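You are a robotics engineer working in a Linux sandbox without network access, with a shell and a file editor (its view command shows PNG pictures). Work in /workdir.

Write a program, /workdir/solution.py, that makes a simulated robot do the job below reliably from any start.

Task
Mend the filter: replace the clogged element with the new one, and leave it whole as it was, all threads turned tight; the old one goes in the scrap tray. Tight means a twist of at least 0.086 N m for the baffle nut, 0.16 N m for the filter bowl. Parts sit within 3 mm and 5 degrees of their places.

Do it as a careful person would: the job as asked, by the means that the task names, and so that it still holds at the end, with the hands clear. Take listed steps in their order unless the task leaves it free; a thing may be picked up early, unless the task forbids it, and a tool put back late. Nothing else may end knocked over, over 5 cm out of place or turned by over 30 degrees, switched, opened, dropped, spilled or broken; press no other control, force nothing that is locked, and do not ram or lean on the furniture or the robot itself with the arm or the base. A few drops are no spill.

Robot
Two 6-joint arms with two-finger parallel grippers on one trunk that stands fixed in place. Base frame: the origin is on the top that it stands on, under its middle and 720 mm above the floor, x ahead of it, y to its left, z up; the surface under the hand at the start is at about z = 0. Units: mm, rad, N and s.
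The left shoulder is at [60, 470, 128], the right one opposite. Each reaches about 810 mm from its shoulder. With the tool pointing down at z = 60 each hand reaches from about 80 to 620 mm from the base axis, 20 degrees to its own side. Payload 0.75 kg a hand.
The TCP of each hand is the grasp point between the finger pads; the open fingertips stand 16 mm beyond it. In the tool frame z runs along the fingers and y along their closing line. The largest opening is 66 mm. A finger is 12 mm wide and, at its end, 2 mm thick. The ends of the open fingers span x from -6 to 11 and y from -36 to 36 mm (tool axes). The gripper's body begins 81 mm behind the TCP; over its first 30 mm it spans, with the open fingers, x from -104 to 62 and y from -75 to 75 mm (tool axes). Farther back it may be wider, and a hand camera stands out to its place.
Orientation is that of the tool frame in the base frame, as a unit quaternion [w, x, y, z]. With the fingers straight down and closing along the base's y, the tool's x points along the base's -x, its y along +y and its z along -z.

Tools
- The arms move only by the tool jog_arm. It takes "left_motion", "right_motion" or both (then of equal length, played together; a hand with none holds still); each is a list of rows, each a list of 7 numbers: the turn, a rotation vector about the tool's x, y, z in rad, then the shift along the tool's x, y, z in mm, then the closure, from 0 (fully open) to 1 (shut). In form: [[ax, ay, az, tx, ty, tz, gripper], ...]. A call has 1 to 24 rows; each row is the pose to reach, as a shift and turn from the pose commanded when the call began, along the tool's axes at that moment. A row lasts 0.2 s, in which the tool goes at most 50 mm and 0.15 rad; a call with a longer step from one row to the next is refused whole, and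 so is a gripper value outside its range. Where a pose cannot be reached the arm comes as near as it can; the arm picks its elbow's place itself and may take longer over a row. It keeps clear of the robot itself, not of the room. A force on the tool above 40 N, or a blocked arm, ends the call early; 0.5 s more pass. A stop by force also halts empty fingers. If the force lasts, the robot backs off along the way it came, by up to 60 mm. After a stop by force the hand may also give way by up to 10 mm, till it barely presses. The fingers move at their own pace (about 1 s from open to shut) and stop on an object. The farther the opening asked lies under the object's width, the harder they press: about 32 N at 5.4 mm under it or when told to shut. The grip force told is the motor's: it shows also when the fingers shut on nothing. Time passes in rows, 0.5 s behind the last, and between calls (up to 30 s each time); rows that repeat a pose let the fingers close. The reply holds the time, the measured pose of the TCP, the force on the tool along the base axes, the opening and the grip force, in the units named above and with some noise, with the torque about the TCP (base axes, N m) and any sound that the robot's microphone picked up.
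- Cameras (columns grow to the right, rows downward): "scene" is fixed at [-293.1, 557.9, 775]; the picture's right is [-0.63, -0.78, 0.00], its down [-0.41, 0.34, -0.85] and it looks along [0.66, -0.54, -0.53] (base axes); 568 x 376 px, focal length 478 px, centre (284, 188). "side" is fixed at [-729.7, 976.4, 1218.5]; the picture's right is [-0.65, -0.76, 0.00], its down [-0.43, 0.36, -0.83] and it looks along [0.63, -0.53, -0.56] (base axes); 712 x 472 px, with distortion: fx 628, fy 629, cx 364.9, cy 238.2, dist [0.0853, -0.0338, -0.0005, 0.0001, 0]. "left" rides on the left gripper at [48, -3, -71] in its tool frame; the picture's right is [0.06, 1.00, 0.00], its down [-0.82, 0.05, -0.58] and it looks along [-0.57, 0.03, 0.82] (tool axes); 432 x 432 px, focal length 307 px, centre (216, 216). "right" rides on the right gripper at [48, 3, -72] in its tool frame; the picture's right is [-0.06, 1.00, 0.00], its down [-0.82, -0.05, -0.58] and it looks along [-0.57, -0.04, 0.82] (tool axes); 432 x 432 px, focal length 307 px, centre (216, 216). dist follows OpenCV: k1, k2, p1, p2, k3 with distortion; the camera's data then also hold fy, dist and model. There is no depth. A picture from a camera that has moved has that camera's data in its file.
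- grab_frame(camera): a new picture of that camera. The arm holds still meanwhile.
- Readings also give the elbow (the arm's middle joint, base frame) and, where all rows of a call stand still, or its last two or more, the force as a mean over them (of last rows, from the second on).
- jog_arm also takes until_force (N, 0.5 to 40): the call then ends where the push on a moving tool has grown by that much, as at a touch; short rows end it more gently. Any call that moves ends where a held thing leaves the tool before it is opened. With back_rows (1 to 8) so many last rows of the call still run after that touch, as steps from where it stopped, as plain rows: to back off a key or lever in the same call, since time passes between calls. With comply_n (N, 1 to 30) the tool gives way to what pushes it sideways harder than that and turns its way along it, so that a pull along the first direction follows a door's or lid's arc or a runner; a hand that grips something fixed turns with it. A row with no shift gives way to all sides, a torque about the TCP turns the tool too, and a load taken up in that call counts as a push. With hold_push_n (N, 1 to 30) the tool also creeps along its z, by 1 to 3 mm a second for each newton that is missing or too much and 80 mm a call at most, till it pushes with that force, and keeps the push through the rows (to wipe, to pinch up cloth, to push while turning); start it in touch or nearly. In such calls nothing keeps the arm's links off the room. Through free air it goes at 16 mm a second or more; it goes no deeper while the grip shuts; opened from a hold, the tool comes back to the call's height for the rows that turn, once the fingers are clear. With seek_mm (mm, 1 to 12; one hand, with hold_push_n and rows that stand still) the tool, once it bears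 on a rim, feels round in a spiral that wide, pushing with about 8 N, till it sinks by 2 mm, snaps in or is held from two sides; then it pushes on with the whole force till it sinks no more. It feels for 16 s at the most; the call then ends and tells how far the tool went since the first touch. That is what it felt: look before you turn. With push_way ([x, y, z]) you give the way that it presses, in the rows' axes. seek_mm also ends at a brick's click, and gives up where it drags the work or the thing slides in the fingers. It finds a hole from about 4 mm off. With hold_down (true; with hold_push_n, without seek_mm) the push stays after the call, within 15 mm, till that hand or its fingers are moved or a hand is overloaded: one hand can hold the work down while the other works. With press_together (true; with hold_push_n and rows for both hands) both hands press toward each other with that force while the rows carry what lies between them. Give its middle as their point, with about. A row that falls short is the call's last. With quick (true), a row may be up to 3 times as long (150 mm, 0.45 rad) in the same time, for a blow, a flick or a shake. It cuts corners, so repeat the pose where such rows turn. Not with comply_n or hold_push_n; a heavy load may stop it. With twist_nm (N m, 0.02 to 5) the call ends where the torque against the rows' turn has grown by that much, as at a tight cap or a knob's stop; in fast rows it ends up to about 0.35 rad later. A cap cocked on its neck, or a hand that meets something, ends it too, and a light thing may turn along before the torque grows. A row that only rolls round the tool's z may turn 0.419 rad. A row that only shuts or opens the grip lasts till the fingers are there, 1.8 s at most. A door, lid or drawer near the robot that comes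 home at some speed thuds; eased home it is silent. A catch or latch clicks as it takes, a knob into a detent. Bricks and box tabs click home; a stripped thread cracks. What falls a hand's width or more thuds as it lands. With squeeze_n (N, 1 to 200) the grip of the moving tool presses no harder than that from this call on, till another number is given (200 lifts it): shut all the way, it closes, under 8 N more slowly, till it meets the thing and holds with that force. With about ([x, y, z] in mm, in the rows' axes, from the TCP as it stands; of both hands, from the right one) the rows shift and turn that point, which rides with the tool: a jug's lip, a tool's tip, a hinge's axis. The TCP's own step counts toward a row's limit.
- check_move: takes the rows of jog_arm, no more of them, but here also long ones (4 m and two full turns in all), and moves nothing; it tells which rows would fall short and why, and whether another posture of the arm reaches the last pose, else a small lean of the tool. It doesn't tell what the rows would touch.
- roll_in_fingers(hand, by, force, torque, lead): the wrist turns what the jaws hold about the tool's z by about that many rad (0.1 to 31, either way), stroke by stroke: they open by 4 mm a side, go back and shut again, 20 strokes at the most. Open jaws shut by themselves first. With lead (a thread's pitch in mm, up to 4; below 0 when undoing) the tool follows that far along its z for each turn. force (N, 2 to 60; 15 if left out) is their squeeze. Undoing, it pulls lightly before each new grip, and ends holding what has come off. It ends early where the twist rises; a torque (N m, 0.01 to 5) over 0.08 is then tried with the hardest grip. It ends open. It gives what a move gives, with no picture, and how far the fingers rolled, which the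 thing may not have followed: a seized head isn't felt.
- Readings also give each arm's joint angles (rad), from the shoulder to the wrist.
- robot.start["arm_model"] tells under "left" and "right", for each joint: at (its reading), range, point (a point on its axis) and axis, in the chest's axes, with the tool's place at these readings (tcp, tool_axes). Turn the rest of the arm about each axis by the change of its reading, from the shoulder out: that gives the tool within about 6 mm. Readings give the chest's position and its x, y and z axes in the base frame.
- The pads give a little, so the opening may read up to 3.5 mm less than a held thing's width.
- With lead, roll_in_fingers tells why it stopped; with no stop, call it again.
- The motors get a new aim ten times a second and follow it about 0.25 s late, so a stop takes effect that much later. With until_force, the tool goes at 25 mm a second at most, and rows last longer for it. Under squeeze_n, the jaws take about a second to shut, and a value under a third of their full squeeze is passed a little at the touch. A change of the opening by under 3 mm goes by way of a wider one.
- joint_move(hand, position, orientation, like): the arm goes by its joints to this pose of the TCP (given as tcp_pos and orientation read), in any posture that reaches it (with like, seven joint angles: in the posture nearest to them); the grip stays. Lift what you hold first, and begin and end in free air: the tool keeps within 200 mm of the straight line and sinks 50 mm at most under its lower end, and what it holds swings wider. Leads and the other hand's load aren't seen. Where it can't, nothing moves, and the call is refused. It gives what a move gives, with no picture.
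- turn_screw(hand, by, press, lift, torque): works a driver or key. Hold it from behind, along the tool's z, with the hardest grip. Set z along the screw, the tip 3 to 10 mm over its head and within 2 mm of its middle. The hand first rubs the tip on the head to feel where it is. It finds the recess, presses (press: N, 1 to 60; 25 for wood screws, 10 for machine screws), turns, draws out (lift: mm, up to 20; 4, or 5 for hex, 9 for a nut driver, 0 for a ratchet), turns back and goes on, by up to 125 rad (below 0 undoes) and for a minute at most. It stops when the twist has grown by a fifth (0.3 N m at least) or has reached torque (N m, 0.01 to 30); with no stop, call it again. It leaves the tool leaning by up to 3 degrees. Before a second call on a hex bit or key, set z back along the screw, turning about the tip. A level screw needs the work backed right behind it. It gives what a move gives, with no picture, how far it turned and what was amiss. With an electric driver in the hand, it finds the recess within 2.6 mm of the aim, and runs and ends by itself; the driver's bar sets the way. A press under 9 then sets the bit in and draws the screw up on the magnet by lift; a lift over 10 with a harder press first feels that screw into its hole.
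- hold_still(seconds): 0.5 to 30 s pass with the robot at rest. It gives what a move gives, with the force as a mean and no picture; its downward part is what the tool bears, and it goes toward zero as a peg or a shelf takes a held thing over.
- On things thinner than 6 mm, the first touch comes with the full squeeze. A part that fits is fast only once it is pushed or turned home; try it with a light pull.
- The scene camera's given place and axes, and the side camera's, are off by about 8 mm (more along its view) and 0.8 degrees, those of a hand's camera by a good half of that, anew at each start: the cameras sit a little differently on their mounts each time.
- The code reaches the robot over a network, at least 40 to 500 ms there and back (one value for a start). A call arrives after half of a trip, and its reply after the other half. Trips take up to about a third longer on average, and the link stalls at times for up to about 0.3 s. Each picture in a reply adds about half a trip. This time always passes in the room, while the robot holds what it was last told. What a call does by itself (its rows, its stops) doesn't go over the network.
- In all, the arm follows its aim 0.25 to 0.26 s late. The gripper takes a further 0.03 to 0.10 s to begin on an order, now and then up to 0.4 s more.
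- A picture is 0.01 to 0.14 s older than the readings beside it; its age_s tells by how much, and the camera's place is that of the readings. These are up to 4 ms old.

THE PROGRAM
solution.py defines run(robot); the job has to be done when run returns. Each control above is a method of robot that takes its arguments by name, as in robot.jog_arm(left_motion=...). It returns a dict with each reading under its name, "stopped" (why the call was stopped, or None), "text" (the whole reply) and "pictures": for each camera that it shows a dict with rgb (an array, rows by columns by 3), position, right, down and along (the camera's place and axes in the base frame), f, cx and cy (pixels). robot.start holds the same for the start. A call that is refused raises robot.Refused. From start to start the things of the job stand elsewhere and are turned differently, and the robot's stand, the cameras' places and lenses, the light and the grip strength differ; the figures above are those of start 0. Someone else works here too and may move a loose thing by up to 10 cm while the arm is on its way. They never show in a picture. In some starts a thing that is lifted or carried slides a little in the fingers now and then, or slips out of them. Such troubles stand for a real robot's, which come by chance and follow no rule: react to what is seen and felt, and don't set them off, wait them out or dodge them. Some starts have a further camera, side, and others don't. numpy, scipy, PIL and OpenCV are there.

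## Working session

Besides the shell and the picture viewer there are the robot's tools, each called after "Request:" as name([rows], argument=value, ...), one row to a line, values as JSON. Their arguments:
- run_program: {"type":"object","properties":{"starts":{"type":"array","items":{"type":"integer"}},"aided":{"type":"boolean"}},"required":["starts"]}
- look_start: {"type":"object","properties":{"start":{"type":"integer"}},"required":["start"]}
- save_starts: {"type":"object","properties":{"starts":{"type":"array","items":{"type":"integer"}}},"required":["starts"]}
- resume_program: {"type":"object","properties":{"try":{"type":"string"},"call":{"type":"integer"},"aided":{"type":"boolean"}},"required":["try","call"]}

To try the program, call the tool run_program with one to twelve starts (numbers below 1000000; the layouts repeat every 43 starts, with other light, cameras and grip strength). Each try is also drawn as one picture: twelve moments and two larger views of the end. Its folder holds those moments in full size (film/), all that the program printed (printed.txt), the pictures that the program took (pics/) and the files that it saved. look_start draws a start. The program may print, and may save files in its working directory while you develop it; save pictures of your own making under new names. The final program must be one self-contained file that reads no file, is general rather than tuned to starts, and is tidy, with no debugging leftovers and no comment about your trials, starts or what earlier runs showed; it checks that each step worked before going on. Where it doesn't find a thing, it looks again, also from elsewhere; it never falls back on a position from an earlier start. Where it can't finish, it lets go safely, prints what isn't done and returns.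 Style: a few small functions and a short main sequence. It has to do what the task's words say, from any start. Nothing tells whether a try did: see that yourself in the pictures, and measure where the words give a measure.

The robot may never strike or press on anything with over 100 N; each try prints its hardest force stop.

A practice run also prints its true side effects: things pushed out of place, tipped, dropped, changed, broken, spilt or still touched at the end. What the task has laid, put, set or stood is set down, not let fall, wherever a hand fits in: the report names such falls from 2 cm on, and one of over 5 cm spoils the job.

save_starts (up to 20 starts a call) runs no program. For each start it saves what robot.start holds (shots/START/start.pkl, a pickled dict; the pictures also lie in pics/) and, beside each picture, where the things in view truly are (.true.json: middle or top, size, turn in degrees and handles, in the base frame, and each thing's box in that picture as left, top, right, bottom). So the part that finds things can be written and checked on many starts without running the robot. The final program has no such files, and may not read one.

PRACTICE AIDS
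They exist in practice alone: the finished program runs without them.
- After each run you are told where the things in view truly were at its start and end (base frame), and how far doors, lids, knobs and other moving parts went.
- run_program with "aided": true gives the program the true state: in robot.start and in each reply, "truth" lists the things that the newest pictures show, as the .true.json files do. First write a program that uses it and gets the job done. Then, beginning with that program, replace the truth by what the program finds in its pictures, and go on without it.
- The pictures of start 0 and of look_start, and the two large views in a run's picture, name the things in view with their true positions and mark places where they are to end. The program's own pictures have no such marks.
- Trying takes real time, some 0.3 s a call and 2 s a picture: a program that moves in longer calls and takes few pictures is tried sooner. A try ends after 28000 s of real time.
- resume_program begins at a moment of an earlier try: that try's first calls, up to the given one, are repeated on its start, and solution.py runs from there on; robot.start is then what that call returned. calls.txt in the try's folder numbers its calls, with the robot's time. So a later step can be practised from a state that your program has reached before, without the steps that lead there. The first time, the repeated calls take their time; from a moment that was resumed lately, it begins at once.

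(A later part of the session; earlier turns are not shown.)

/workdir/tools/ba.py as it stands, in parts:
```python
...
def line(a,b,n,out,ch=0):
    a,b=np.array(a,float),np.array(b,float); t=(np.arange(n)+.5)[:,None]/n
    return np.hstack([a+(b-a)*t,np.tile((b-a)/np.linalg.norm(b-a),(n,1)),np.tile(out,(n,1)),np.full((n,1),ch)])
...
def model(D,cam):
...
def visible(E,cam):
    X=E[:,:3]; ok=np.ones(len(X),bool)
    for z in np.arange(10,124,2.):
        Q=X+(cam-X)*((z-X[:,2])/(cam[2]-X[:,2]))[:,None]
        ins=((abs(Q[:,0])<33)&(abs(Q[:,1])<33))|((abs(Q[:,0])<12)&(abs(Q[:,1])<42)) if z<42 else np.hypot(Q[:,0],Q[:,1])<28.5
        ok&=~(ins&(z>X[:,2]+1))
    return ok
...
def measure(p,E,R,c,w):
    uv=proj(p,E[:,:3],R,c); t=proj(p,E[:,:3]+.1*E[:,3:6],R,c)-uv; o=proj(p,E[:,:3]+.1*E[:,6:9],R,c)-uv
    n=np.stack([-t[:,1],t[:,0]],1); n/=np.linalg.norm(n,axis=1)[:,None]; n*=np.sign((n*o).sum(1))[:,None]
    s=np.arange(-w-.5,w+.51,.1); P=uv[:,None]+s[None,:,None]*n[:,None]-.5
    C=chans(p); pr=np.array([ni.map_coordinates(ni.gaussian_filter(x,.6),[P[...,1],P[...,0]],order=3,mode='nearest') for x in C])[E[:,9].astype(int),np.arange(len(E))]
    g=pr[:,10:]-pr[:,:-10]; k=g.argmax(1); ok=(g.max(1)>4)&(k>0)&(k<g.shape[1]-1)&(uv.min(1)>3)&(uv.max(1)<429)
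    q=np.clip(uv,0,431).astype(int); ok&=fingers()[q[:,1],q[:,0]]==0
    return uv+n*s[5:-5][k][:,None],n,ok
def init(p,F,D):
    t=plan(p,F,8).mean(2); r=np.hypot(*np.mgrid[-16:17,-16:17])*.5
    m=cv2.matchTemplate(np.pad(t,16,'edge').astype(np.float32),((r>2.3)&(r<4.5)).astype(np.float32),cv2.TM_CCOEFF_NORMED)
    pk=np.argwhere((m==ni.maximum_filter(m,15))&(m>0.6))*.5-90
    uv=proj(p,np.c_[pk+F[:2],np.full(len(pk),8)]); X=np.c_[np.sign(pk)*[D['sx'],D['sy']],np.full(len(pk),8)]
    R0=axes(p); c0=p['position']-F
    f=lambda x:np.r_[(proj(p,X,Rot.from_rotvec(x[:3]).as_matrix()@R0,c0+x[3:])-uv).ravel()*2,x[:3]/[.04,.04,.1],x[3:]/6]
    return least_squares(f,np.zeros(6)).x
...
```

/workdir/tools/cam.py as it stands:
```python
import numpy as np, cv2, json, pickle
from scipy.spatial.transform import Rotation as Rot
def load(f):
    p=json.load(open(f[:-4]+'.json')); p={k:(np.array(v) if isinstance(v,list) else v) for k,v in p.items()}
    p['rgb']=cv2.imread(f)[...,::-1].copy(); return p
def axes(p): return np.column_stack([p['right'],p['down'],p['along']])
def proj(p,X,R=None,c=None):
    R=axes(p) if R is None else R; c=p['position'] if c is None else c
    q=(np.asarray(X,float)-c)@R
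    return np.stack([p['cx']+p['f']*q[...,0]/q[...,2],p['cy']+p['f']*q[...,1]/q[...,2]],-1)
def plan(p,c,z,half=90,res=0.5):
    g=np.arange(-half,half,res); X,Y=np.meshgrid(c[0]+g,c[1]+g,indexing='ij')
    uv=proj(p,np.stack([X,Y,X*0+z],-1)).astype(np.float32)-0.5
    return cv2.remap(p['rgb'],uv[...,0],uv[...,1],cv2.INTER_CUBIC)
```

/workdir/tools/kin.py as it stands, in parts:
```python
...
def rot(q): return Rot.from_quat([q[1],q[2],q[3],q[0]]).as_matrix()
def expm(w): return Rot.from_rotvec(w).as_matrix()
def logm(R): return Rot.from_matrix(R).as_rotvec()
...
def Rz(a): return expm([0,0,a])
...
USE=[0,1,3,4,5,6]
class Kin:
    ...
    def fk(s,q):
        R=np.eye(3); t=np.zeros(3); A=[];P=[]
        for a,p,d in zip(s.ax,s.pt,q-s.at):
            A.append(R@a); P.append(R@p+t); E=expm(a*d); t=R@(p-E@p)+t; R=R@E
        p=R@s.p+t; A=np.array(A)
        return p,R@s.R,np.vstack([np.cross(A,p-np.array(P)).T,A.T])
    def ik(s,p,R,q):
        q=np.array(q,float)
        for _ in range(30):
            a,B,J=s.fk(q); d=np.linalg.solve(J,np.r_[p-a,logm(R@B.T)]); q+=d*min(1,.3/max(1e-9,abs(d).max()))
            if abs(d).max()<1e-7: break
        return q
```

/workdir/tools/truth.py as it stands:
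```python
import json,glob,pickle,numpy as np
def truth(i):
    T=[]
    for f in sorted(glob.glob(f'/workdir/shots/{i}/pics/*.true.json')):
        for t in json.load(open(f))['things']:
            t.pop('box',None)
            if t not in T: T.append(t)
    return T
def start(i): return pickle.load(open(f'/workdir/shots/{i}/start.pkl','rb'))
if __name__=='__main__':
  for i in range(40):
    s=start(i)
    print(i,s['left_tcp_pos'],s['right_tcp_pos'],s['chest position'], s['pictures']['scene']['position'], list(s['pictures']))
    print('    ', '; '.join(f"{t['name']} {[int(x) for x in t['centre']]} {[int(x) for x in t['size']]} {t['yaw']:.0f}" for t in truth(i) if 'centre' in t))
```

```bash
cd /workdir; python3 -c "import matplotlib" ; cat > tools/an1.py <<'E'
import sys; sys.path.insert(0,'/workdir/tools')
from ba import *; from kin import *
D={'sx': 41.21, 'sy': 51.27, 'sr': 4.6, 'si': 2.19, 'sz': 8.33, 'px': 50.0, 'py': 59.97, 'pz': 7.18, 'l0': -46.77, 'l1': -37.41, 'ly': 30.33, 'cr': 28.75, 'c0': 41.69, 'c1': 58.0, 'dz': 135.0, 'dr': 3.65}
L=pickle.load(open('runs/005_start0/log.pkl','rb')); F=np.array([283,-70,0.])
pose=lambda p,x:(Rot.from_rotvec(x[:3]).as_matrix()@axes(p),p['position']-F+x[3:])
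for o in L[1:]:
    if o['pictures'] and o['tag']!='fin':
        p=o['pictures']['right']; x=init(p,F,D)
        for w in (6,4,2,2):
            R,c=pose(p,x); E=model(D,c); m,n,ok=measure(p,E,R,c,w); ok&=visible(E,c)
            r=least_squares(lambda x:(((proj(p,E[:,:3],*pose(p,x))-m)*n).sum(1))[ok],x,loss='cauchy',f_scale=w/4,x_scale='jac'); x=r.x
        o['x']=x; o['fit']=(np.median(abs(r.fun)),ok.sum()); o['pose']=pose(p,x)
pickle.dump(L,open('/tmp/L5.pkl','wb'))
E
python3 tools/an1.py; cat > /tmp/a.py <<'E'
import sys; sys.path.insert(0,'/workdir/tools')
from kin import *
np.set_printoptions(suppress=True,linewidth=200,precision=2)
L=pickle.load(open('/tmp/L5.pkl','rb')); K=Kin(L[0],'right')
for o in L[1:]:
    qr=np.array(o['right_joint angles'])[USE]
    q=K.ik(np.array(o['right_tcp_pos']),rot(o['right_orientation']),qr); qc=K.ik(*o['cmd'][:2],qr)
    J=K.fk(q)[2]; tau=J.T@np.r_[np.array(o['right_ft_force'])/1000,o['right_torque']]
    if o['tag'] in('roll','fin'):
        print(o['tag'],((qc-qr)*1000).round(0),((q-qr)*1000).round(0),tau,o['right_finger_gap'], np.r_[np.degrees(o['x'][:3]),o['x'][3:],o['fit']] if 'x' in o else '')
    elif 'x' in o:
        j=int(o['tag'][1]); print(j,f"{qc[j]*1000:.0f} {qr[j]*1000:.0f} d={(qc-qr)[j]*1000:.0f} tau={tau[j]:.2f}",np.r_[np.degrees(o['x'][:3]),o['x'][3:]] if 'x' in o else '')
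E
python3 /tmp/a.py
```

```text
roll [-0. -4. 11. 11. -8. -2.] [ 0. -0.  1. -1. -1.  2.] [-0.12 -2.33 -2.61  0.01 -0.67 -0.  ] 66.0 [  0.12   1.26  -6.8   10.03   5.62  10.96   0.19 207.  ]
roll [ -5. -30.   5.  11.  -2.  -9.] [ 0.  1. -1. -0.  0.  1.] [ 0.14  0.28 -2.53  0.06 -2.13  0.03] 66.0 [  0.25   1.38  -6.9    4.17   7.56  11.02   0.09 190.  ]
roll [ -5. -31.   9.  12.  -5.  -5.] [-0.  2. -1. -1.  1.  3.] [ 0.33  0.57 -1.89  0.08 -1.87  0.02] 66.0 [  0.31   1.73  -6.87  -1.69   5.4   11.11   0.1  206.  ]
roll [ -5. -32.   8.  12.  -8. -12.] [-0.  1. -1.  1.  1.  1.] [ 0.28 -0.55 -4.27  0.11 -2.74  0.04] 66.0 [  0.18   1.95  -6.91  -5.78   0.63  10.44   0.11 186.  ]
roll [ -3.  -2. -11.  12.   1.  -8.] [ 0.  0. -0.  1. -1.  1.] [0.25 1.65 4.15 0.23 2.31 0.04] 66.0 [ -0.01   2.15  -6.86  -6.39  -5.52   9.64   0.1  162.  ]
roll [ -7.   2.  -9.  11.   3. -12.] [-1. -1.  1.  0. -0. -1.] [0.13 1.41 4.39 0.16 2.67 0.02] 66.0 [ -0.18   2.16  -6.83  -2.91 -11.     8.6    0.11 165.  ]
roll [ -2. -33.   8.  14.  -6.  -3.] [ 1.  1. -2. -1.  2.  0.] [-0.04 -0.72 -4.55  0.02 -2.92  0.01] 66.0 [ -0.06   2.04  -6.86  -6.21  -5.59   9.5    0.11 166.  ]
roll [  1. -30.   5.  10.  -1.  -1.] [-0. -0.  1.  1.  1.  0.] [ 0.08 -0.57 -4.12 -0.08 -2.58 -0.03] 66.0 [  0.17   1.95  -6.9   -6.08   0.59  10.5    0.1  186.  ]
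roll [  0. -17. -10.  10.   0.   2.] [-0.  2. -1. -1.  1.  0.] [ 0.22  1.77  1.94  0.02  0.71 -0.07] 66.0 [  0.29   1.77  -6.88  -1.95   5.45  10.99   0.1  203.  ]
roll [-1. -2. -4. 11. -0. -4.] [-1. -1.  1.  1. -1. -1.] [-0.27  1.61  4.67 -0.07  2.54 -0.04] 66.0 [  0.29   1.55  -6.87   4.11   7.52  11.25   0.1  199.  ]
0 1136 1134 d=2 tau=0.08 [ 0.27  1.55 -6.85  3.83  7.16 11.22]
0 1151 1148 d=3 tau=-0.35 [ 0.26  1.56 -6.84  3.81  7.16 11.03]
0 1141 1148 d=-7 tau=0.12 [ 0.26  1.52 -6.85  4.    7.28 11.3 ]
0 1131 1134 d=-3 tau=0.38 [ 0.28  1.55 -6.83  4.01  7.12 11.14]
0 1121 1127 d=-6 tau=0.28 [ 0.32  1.54 -6.83  4.13  7.28 11.17]
0 1111 1115 d=-4 tau=0.51 [ 0.32  1.54 -6.84  4.24  7.21 11.08]
0 1101 1107 d=-6 tau=-0.04 [ 0.33  1.51 -6.85  4.07  7.27 11.08]
0 1091 1096 d=-5 tau=0.15 [ 0.34  1.5  -6.84  4.42  7.38 11.09]
0 1101 1103 d=-2 tau=0.11 [ 0.33  1.51 -6.85  4.17  7.45 10.99]
0 1111 1112 d=-1 tau=-0.52 [ 0.3   1.52 -6.84  4.11  7.64 11.15]
0 1121 1122 d=-1 tau=-0.67 [ 0.28  1.5  -6.84  4.06  7.21 11.18]
0 1131 1133 d=-2 tau=-0.66 [ 0.27  1.54 -6.83  3.99  7.38 11.07]
0 1141 1141 d=0 tau=0.15 [ 0.26  1.51 -6.85  4.14  7.31 11.11]
0 1151 1148 d=3 tau=-0.07 [ 0.25  1.51 -6.83  3.95  7.17 11.15]
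1 315 309 d=6 tau=-1.62 [ 0.29  1.48 -6.84  3.78  7.2  11.27]
1 330 330 d=-0 tau=1.18 [ 0.22  1.36 -6.9   4.2   7.48 10.73]
1 320 330 d=-10 tau=0.70 [ 0.23  1.36 -6.91  4.2   7.47 10.81]
1 310 330 d=-20 tau=0.54 [ 0.23  1.35 -6.89  4.05  7.58 11.  ]
1 300 328 d=-28 tau=2.14 [ 0.21  1.35 -6.9   4.13  7.44 10.92]
1 290 326 d=-36 tau=1.21 [ 0.25  1.38 -6.88  4.32  7.42 10.82]
1 280 314 d=-34 tau=1.33 [ 0.27  1.5  -6.86  4.24  7.42 11.13]
1 270 304 d=-34 tau=1.22 [ 0.29  1.59 -6.85  4.04  7.32 11.07]
1 280 302 d=-22 tau=-0.25 [ 0.3   1.57 -6.84  4.    7.31 11.12]
1 290 300 d=-10 tau=-0.49 [ 0.29  1.58 -6.84  3.93  7.08 11.04]
1 300 300 d=-0 tau=-0.92 [ 0.31  1.58 -6.83  3.98  7.11 11.07]
1 310 309 d=1 tau=0.64 [ 0.26  1.49 -6.84  4.17  7.5  11.18]
1 320 318 d=2 tau=-0.68 [ 0.25  1.46 -6.85  4.19  7.54 11.13]
1 330 330 d=-0 tau=-0.57 [ 0.2   1.39 -6.91  4.22  7.54 11.08]
2 1378 1368 d=10 tau=-3.37 [ 0.21  1.39 -6.88  4.25  7.52 11.12]
2 1393 1386 d=7 tau=-1.43 [ 0.14  1.34 -6.93  4.39  7.65 10.73]
2 1383 1386 d=-3 tau=2.32 [ 0.22  1.26 -6.88  4.27  7.66 10.84]
2 1373 1374 d=-1 tau=2.99 [ 0.2   1.39 -6.89  4.35  7.65 10.99]
2 1363 1367 d=-4 tau=3.04 [ 0.26  1.39 -6.86  4.34  7.45 11.01]
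2 1353 1354 d=-1 tau=-0.05 [ 0.26  1.46 -6.86  4.15  7.35 10.97]
2 1343 1342 d=1 tau=2.32 [ 0.3   1.53 -6.84  4.11  7.46 11.04]
2 1333 1333 d=-0 tau=0.94 [ 0.35  1.6  -6.84  4.31  7.25 11.26]
2 1343 1337 d=6 tau=-3.88 [ 0.3   1.59 -6.83  4.22  7.35 10.97]
2 1353 1349 d=4 tau=-1.37 [ 0.28  1.56 -6.83  4.25  7.47 11.07]
2 1363 1353 d=10 tau=-1.60 [ 0.27  1.52 -6.83  4.15  7.42 11.07]
2 1373 1365 d=8 tau=-1.68 [ 0.26  1.42 -6.85  4.03  7.68 10.97]
2 1383 1375 d=8 tau=-3.06 [ 0.22  1.41 -6.85  4.4   7.45 10.85]
2 1393 1384 d=9 tau=-1.97 [ 0.17  1.41 -6.87  4.55  7.46 11.01]
3 41 26 d=15 tau=-0.11 [ 0.06  1.56 -6.85  4.36  7.15 11.39]
3 81 68 d=13 tau=-0.28 [-0.18  1.65 -6.81  4.88  7.33 11.69]
3 54 45 d=9 tau=-0.08 [-0.01  1.61 -6.81  4.83  7.21 11.42]
3 27 17 d=10 tau=0.00 [ 0.11  1.55 -6.84  4.59  7.43 11.31]
3 1 -10 d=11 tau=0.14 [ 0.26  1.47 -6.86  4.22  7.45 11.12]
3 -26 -35 d=9 tau=0.23 [ 0.42  1.41 -6.83  4.02  7.36 11.03]
3 -53 -61 d=8 tau=0.15 [ 0.58  1.35 -6.83  3.86  7.49 10.83]
3 -79 -87 d=8 tau=0.21 [ 0.71  1.27 -6.86  3.45  7.52 10.48]
3 -53 -66 d=13 tau=-0.04 [ 0.58  1.33 -6.86  3.51  7.61 10.56]
3 -26 -44 d=18 tau=-0.26 [ 0.48  1.4  -6.85  3.88  7.16 10.88]
3 1 -12 d=13 tau=0.05 [ 0.26  1.5  -6.85  3.93  7.34 10.94]
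3 27 16 d=11 tau=0.18 [ 0.13  1.58 -6.84  4.39  6.98 11.31]
3 54 37 d=17 tau=-0.10 [-0.01  1.62 -6.83  4.49  7.25 11.51]
3 81 65 d=16 tau=0.03 [-0.13  1.74 -6.79  5.    7.19 11.85]
4 1520 1513 d=7 tau=-0.94 [ 0.16  1.39 -6.84  4.63  7.61 10.89]
4 1560 1553 d=7 tau=-0.39 [ 0.04  1.06 -6.85  4.32  8.   10.5 ]
4 1533 1536 d=-3 tau=0.34 [ 0.11  1.24 -6.83  4.31  7.86 10.68]
4 1507 1506 d=1 tau=-0.39 [ 0.19  1.37 -6.87  4.5   7.6  10.91]
4 1480 1484 d=-4 tau=-0.04 [ 0.27  1.48 -6.84  4.14  7.52 11.12]
4 1453 1454 d=-1 tau=-0.56 [ 0.36  1.66 -6.85  4.12  7.3  11.24]
4 1427 1435 d=-8 tau=0.85 [ 0.4   1.76 -6.83  3.96  7.1  11.36]
4 1400 1408 d=-8 tau=1.33 [ 0.45  1.89 -6.83  4.    6.95 11.72]
4 1427 1417 d=10 tau=-1.15 [ 0.42  1.84 -6.84  3.98  6.82 11.46]
4 1453 1450 d=3 tau=0.16 [ 0.37  1.67 -6.86  3.85  7.2  11.56]
4 1480 1478 d=2 tau=-0.34 [ 0.26  1.53 -6.84  3.98  7.26 10.96]
4 1507 1501 d=6 tau=-0.17 [ 0.2   1.41 -6.84  4.15  7.58 11.  ]
4 1533 1534 d=-1 tau=0.56 [ 0.13  1.23 -6.84  4.44  7.71 10.79]
4 1560 1552 d=8 tau=-0.69 [ 0.07  1.09 -6.83  4.35  7.81 10.53]
5 1170 1169 d=1 tau=-0.03 [ 0.25  1.45 -6.89  4.47  7.52 10.95]
5 1220 1222 d=-2 tau=-0.00 [ 0.27  1.44 -6.87  5.22  7.41 11.2 ]
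5 1187 1194 d=-7 tau=0.06 [ 0.27  1.47 -6.85  4.68  7.3  11.06]
5 1154 1164 d=-10 tau=0.03 [ 0.26  1.46 -6.83  4.71  7.36 11.17]
5 1120 1127 d=-7 tau=0.02 [ 0.27  1.52 -6.86  4.17  7.31 11.06]
5 1087 1096 d=-9 tau=0.03 [ 0.31  1.53 -6.84  3.92  7.16 11.2 ]
5 1054 1061 d=-7 tau=0.05 [ 0.29  1.51 -6.85  3.36  7.31 11.21]
5 1020 1030 d=-10 tau=0.04 [ 0.3   1.56 -6.82  3.32  7.08 11.06]
5 1054 1051 d=3 tau=-0.03 [ 0.29  1.56 -6.83  3.4   7.26 11.2 ]
5 1087 1086 d=1 tau=-0.05 [ 0.25  1.54 -6.85  3.78  7.38 10.9 ]
5 1120 1122 d=-2 tau=-0.02 [ 0.3   1.5  -6.86  4.08  7.41 11.11]
5 1154 1155 d=-1 tau=-0.00 [ 0.28  1.51 -6.84  4.42  7.51 11.23]
5 1187 1185 d=2 tau=-0.04 [ 0.26  1.46 -6.87  4.69  7.27 11.22]
5 1220 1216 d=4 tau=-0.01 [ 0.25  1.48 -6.87  5.3   7.33 11.01]
fin [ -6. -22.   2.   8.   0.  -7.] [ 0.  1. -2.  0.  0.  1.] [ 0.2  -0.15 -3.4   0.21 -1.83  0.06] 66.0 
fin [ -6. -22.   2.  11.   0.  -7.] [-0. -1.  1. -0. -2. -1.] [-0.11  0.11 -2.07 -0.05 -1.48  0.01] 53.1 
fin [ -6. -22.   1.  10.   2.  -7.] [-0. -2.  1.  0.  1. -1.] [-0.09  0.32 -2.05 -0.16 -1.45  0.02] 39.9 
fin [ -4. -20.   1.   8.   2.  -3.] [-1.  0.  1.  0.  2. -0.] [ 0.23  0.31 -2.38  0.03 -1.62  0.01] 26.1 
fin [ -4. -20.  -1.  11.   2.  -5.] [ 1. -0. -1. -1.  2.  1.] [-0.13  0.01 -2.08 -0.04 -1.4  -0.01] 12.9 
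fin [ -4. -19.  -1.  10.   2.  -3.] [ 1.  1. -1. -0.  3.  1.] [ 0.15  0.43 -0.84  0.06 -0.78  0.02] 4.0 
fin [ -4. -19.  -1.   8.   2.  -2.] [ 1. -0. -0. -2.  1.  1.] [ 0.23 -0.04 -2.14  0.03 -1.07 -0.02] 0.0 Traceback (most recent call last):
  File "<string>", line 1, in <module>
    import matplotlib
ModuleNotFoundError: No module named 'matplotlib'
```

```bash
cd /workdir; cat > /tmp/a.py <<'E'
import sys; sys.path.insert(0,'/workdir/tools')
from kin import *; import cv2
from truth import *
L=pickle.load(open('/tmp/L5.pkl','rb'))
ims=[o['pictures']['right']['rgb'] for o in L[1:] if o['tag']=='fin']
ims=[ims[0],ims[2],ims[4],ims[6],start(5)['pictures']['right']['rgb'],start(7)['pictures']['right']['rgb']]
ims=[cv2.resize((255*(i[110:330,50:360]/255.)**.6).astype(np.uint8),None,fx=1.8,fy=1.8,interpolation=cv2.INTER_CUBIC)[...,::-1] for i in ims]
cv2.imwrite('v/m.png',np.vstack([np.hstack(ims[:3]),np.hstack(ims[3:])]))
for i in range(6):
    s=start(i); p=s['pictures']['right']; R=rot(s['right_orientation'])
    print((R.T@(p['position']-s['right_tcp_pos'])).round(2),(R.T@np.column_stack([p['right'],p['down'],p['along']])).T.round(4).tolist())
E
python3 /tmp/a.py
```

```text
[ 47.71   1.91 -71.53] [[-0.0617, 0.9981, 0.0011], [-0.8167, -0.0498, -0.5748], [-0.5736, -0.0364, 0.8184]]
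[ 48.4    3.71 -71.23] [[-0.0599, 0.9983, -0.0011], [-0.8164, -0.0496, -0.5754], [-0.5744, -0.0336, 0.8179]]
[ 48.42   2.21 -71.02] [[-0.06, 0.9982, 0.0001], [-0.8162, -0.0489, -0.5758], [-0.5748, -0.0346, 0.8175]]
[ 46.67   2.93 -71.25] [[-0.0592, 0.9982, -0.0014], [-0.8161, -0.0493, -0.5759], [-0.5751, -0.0329, 0.8175]]
[ 48.14   2.07 -71.32] [[-0.059, 0.9982, -0.0004], [-0.8182, -0.0486, -0.573], [-0.572, -0.0336, 0.8196]]
[ 46.64   3.11 -71.32] [[-0.0593, 0.9983, -0.0001], [-0.8176, -0.0486, -0.5738], [-0.5728, -0.0342, 0.819]]
```

View /workdir/v/m.png

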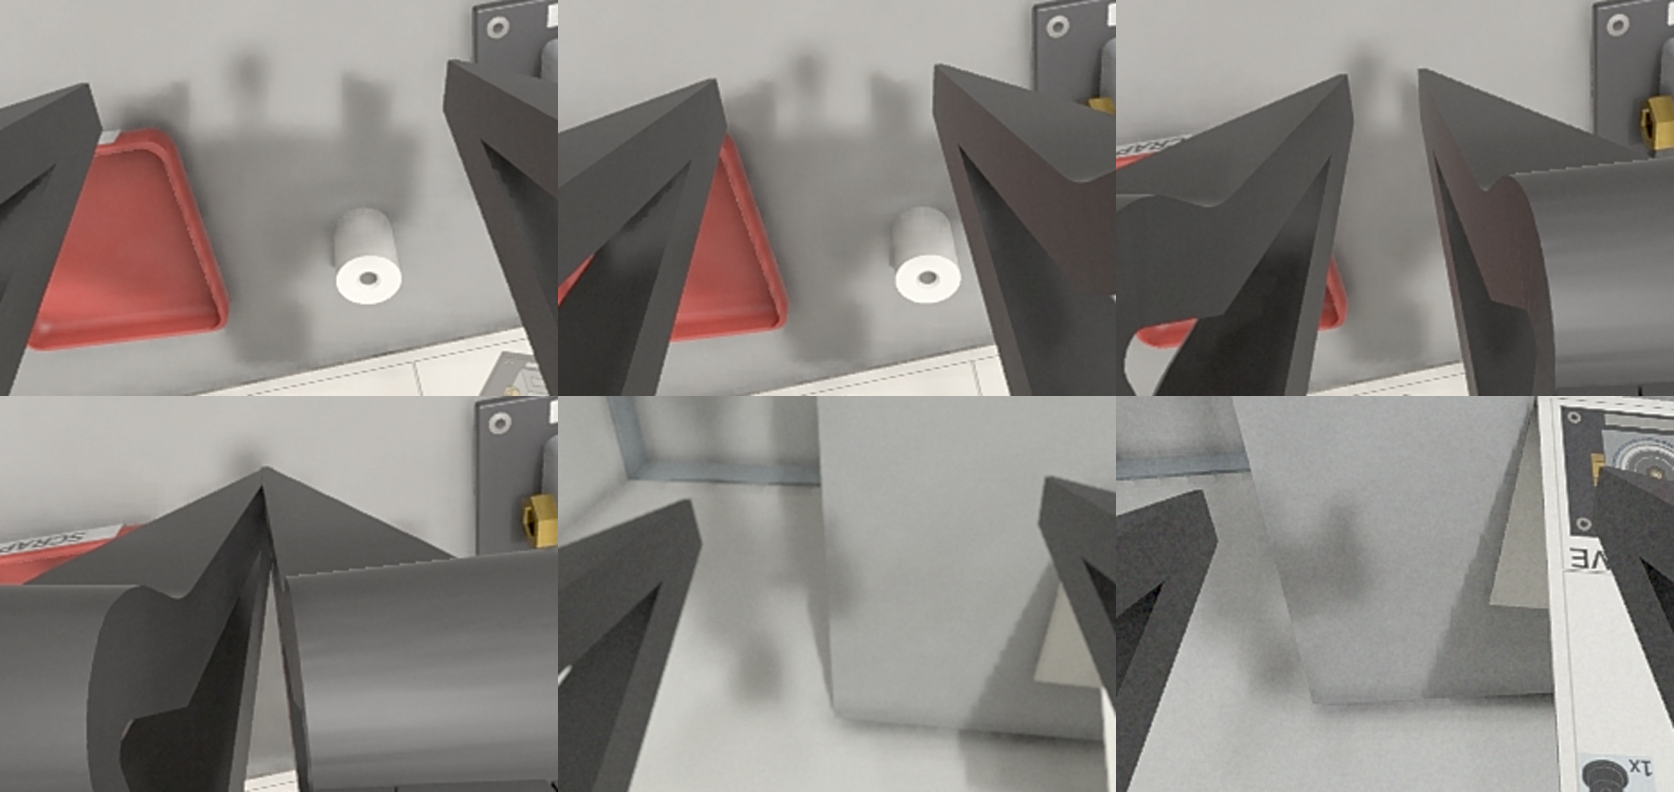

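```bash
cd /workdir; cat > /tmp/a.py <<'E'
import sys; sys.path.insert(0,'/workdir/tools')
from kin import *; from cam import *
from scipy.optimize import least_squares
np.set_printoptions(suppress=True,linewidth=200,precision=3)
L=pickle.load(open('/tmp/L5.pkl','rb')); K=Kin(L[0],'right')
O=[o for o in L[1:] if 'x' in o]
A=[];B=[]
for o in O:
    p=o['pictures']['right']; R=rot(o['right_orientation']); a,M,_=K.fk(np.array(o['right_joint angles'])[USE])
    A.append(np.r_[R.T@(p['position']-o['right_tcp_pos']),np.degrees(logm(R.T@axes(p)))]); B.append(np.r_[a-o['right_tcp_pos'],np.degrees(logm(M@R.T))])
print(np.mean(A,0),np.std(A,0)); print(np.mean(B,0),np.std(B,0)); print(np.array(A)[:10]); print(np.array(B)[:10])
Rc=expm(np.radians(np.mean(A,0)[3:])); pc=np.mean(A,0)[:3]
for src in ('tcp','joint','cam'):
    Q=[]
    for o in O:
        q=np.array(o['right_joint angles'])[USE]; p=o['pictures']['right']
        if src=='tcp': q=K.ik(np.array(o['right_tcp_pos']),rot(o['right_orientation']),q)
        if src=='cam': R=Rot.from_matrix(axes(p)).as_matrix()@Rc.T; q=K.ik(p['position']-R@pc,R,q)
        Q.append(q)
    def f(v):
        r=[]
        for o,q in zip(O,Q):
            a,M,_=K.fk(q+v[:6]); R=M@expm(v[9:12])@Rc; c=a+M@(pc+v[6:9])-[283,-70,0]-v[12:15]
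            dR=R@o['pose'][0].T; X=np.array([0,0,90.]); 
            r.append(np.r_[(R@o['pose'][0].T@(X-o['pose'][1])+c-X)/.2,np.degrees(logm(dR))/.05])
        return np.r_[np.ravel(r),v[:6]/.05,v[6:9]/4,v[9:12]/.01,v[12:15]/1]
    r=least_squares(f,np.zeros(15),x_scale='jac'); v=r.x
    print(src,np.degrees(v[:6]),v[6:9],np.degrees(v[9:12]),v[12:]); e=r.fun[:-15].reshape(-1,6)*[.2,.2,.2,.05,.05,.05]; print(e.std(0),e[:10].std(0))
E
python3 /tmp/a.py
```

```text
[ 47.868   1.965 -71.329 -26.796 -28.555  90.26 ] [0.238 0.361 0.187 0.053 0.051 0.05 ]
[-0.047 -0.053  0.002 -0.001  0.012  0.008] [0.304 0.229 0.355 0.069 0.053 0.072]
[[ 47.159   1.781 -71.071 -26.762 -28.596  90.127]
 [ 47.954   1.667 -71.389 -26.845 -28.586  90.187]
 [ 48.397   2.1   -71.098 -26.868 -28.416  90.298]
 [ 48.616   2.969 -71.439 -26.814 -28.572  90.209]
 [ 48.25    3.443 -71.454 -26.829 -28.479  90.312]
 [ 47.742   3.786 -71.648 -26.82  -28.465  90.261]
 [ 48.704   3.469 -71.407 -26.956 -28.598  90.324]
 [ 48.453   2.885 -71.296 -26.808 -28.553  90.305]
 [ 48.241   2.281 -71.532 -26.883 -28.496  90.298]
 [ 47.878   1.892 -71.311 -26.812 -28.667  90.208]]
[[-0.171  0.119  0.276  0.019  0.074  0.103]
 [-0.117 -0.219  0.098  0.003  0.018  0.075]
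 [-0.27   0.1    0.438  0.128  0.027  0.144]
 [-0.016 -0.295  0.188 -0.001 -0.07   0.058]
 [ 0.09  -0.27   0.119 -0.043 -0.024  0.025]
 [-0.182  0.434 -0.166 -0.021 -0.006  0.004]
 [ 0.176 -0.176 -0.293  0.08   0.01  -0.054]
 [ 0.276  0.249  0.03   0.039 -0.065  0.014]
 [-0.346  0.117  0.507  0.105 -0.006  0.029]
 [-0.166  0.107 -0.014 -0.058 -0.038  0.012]]
tcp [-0.787 -0.205  0.058  1.551  1.072  5.773] [ 1.022  5.7   -7.723] [-0.511 -0.153  0.134] [-2.66   0.438 -0.74 ]
[0.13  0.129 0.153 0.045 0.047 0.046] [0.085 0.1   0.161 0.068 0.058 0.032]
joint [-0.76  -0.282  0.421  1.528  0.807  5.803] [ 1.039  5.714 -9.343] [-0.543 -0.149  0.135] [-3.05   0.002 -0.411]
[0.317 0.258 0.341 0.057 0.044 0.055] [0.206 0.242 0.244 0.04  0.048 0.035]
cam [-0.741 -0.272  0.202  1.525  0.959  5.801] [ 1.297  4.758 -7.706] [-0.49  -0.116  0.152] [-3.407 -0.685 -0.977]
[0.115 0.118 0.122 0.017 0.023 0.017] [0.084 0.088 0.201 0.024 0.029 0.027]
```

```bash
cd /workdir; cat > /tmp/a.py <<'E'
import sys; sys.path.insert(0,'/workdir/tools')
from kin import *; from cam import *; import ba
from ba import line
from scipy.optimize import least_squares
ba.fingers=lambda:np.zeros((432,432))
np.set_printoptions(suppress=True,linewidth=200,precision=3)
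L=pickle.load(open('/tmp/L5.pkl','rb'))
O=[o for o in L[1:] if o['tag']=='fin'][:5]
Rc=expm(np.radians([-.5,-.13,0]))@expm(np.radians([-26.796,-28.555,90.26])); pc=np.array([47.868+1.022,1.965+5.7,-71.329-7.7])
D0=dict(xa=6,xb=-6,kb=.3,ka=.3,ko=.4,th=2,g=0,dz=0,yaw=0,y0=0,dx=0)
def model(D,gap):
    E=[]
    for s in(-1,1):
        y=s*(gap/2+D['g'])+D['y0']; d=s*D['dx']
        E+=[line((D['xa']-1+d,y,16),(D['xb']+1+d,y,16),8,(0,-s,0)),
            line((D['xb']-2*D['kb']+d,y,14),(D['xb']-30*D['kb']+d,y,-14),12,(0,-s,0)),
            line((D['xa']+2*D['ka']+d,y+s*(D['th']+2*D['ko']),14),(D['xa']+20*D['ka']+d,y+s*(D['th']+20*D['ko']),-4),12,(1,0,0)),
            line((D['xa']+d,y+s*.5,16),(D['xa']+d,y+s*1.5,16),2,(1,0,0))]
    return np.vstack(E)
pose=lambda D:(Rz(D['yaw'])@Rc,Rz(D['yaw'])@pc+[0,0,D['dz']])
D=dict(D0); keys=list(D)
sc=np.array([2,2,.3,.3,.3,1,1,5,.02,1,1])
for w in (16,12,8,4,2,2):
    M=[ba.measure(o['pictures']['right'],model(D,66*(1-o['cmd'][2])),*pose(D),w) for o in O]
    def f(v):
        d=dict(zip(keys,v))
        return np.concatenate([(((proj(o['pictures']['right'],model(d,66*(1-o['cmd'][2]))[:,:3],*pose(d))-m)*n).sum(1))[ok] for o,(m,n,ok) in zip(O,M)]+[(v-list(D0.values()))/sc*.2])
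    r=least_squares(f,list(D.values()),loss='cauchy',f_scale=w/4,x_scale='jac'); D=dict(zip(keys,r.x))
    print(np.median(abs(r.fun)),{k:round(float(v),3) for k,v in D.items()})
ims=[]
for o,(m,n,ok) in list(zip(O,M))[::3]:
    p=o['pictures']['right']; im=cv2.resize(p['rgb'],None,fx=2,fy=2,interpolation=cv2.INTER_CUBIC)
    for q,k in zip(proj(p,model(D,66*(1-o['cmd'][2]))[:,:3],*pose(D)),ok): cv2.circle(im,tuple((q*2).astype(int)),1,(0,255,0) if k else (255,0,0),-1)
    ims.append(im[240:640,:,::-1])
cv2.imwrite('/workdir/v/m.png',np.hstack(ims))
E
python3 /tmp/a.py
```

```text
0.5207359202857882 {'xa': 7.697, 'xb': -2.237, 'kb': 0.082, 'ka': 0.215, 'ko': 0.388, 'th': 0.462, 'g': 0.998, 'dz': -3.075, 'yaw': 0.004, 'y0': 0.158, 'dx': -0.101}
0.4075053155614512 {'xa': 8.218, 'xb': -1.912, 'kb': 0.122, 'ka': 0.231, 'ko': 0.358, 'th': 1.426, 'g': 0.368, 'dz': -1.693, 'yaw': 0.006, 'y0': 0.101, 'dx': -0.074}
0.36853053532644564 {'xa': 8.311, 'xb': -1.984, 'kb': 0.122, 'ka': 0.242, 'ko': 0.327, 'th': 1.311, 'g': 0.359, 'dz': -1.625, 'yaw': 0.007, 'y0': 0.093, 'dx': -0.045}
0.26697384232929133 {'xa': 8.56, 'xb': -1.595, 'kb': 0.129, 'ka': 0.234, 'ko': 0.346, 'th': 1.398, 'g': 0.2, 'dz': -1.03, 'yaw': 0.005, 'y0': 0.085, 'dx': 0.004}
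0.2013763480552852 {'xa': 8.902, 'xb': -1.213, 'kb': 0.126, 'ka': 0.221, 'ko': 0.384, 'th': 1.477, 'g': -0.04, 'dz': -0.207, 'yaw': 0.002, 'y0': 0.092, 'dx': 0.052}
0.2024721781924258 {'xa': 8.964, 'xb': -1.088, 'kb': 0.133, 'ka': 0.217, 'ko': 0.397, 'th': 1.482, 'g': -0.081, 'dz': -0.069, 'yaw': 0.002, 'y0': 0.102, 'dx': 0.051}
```

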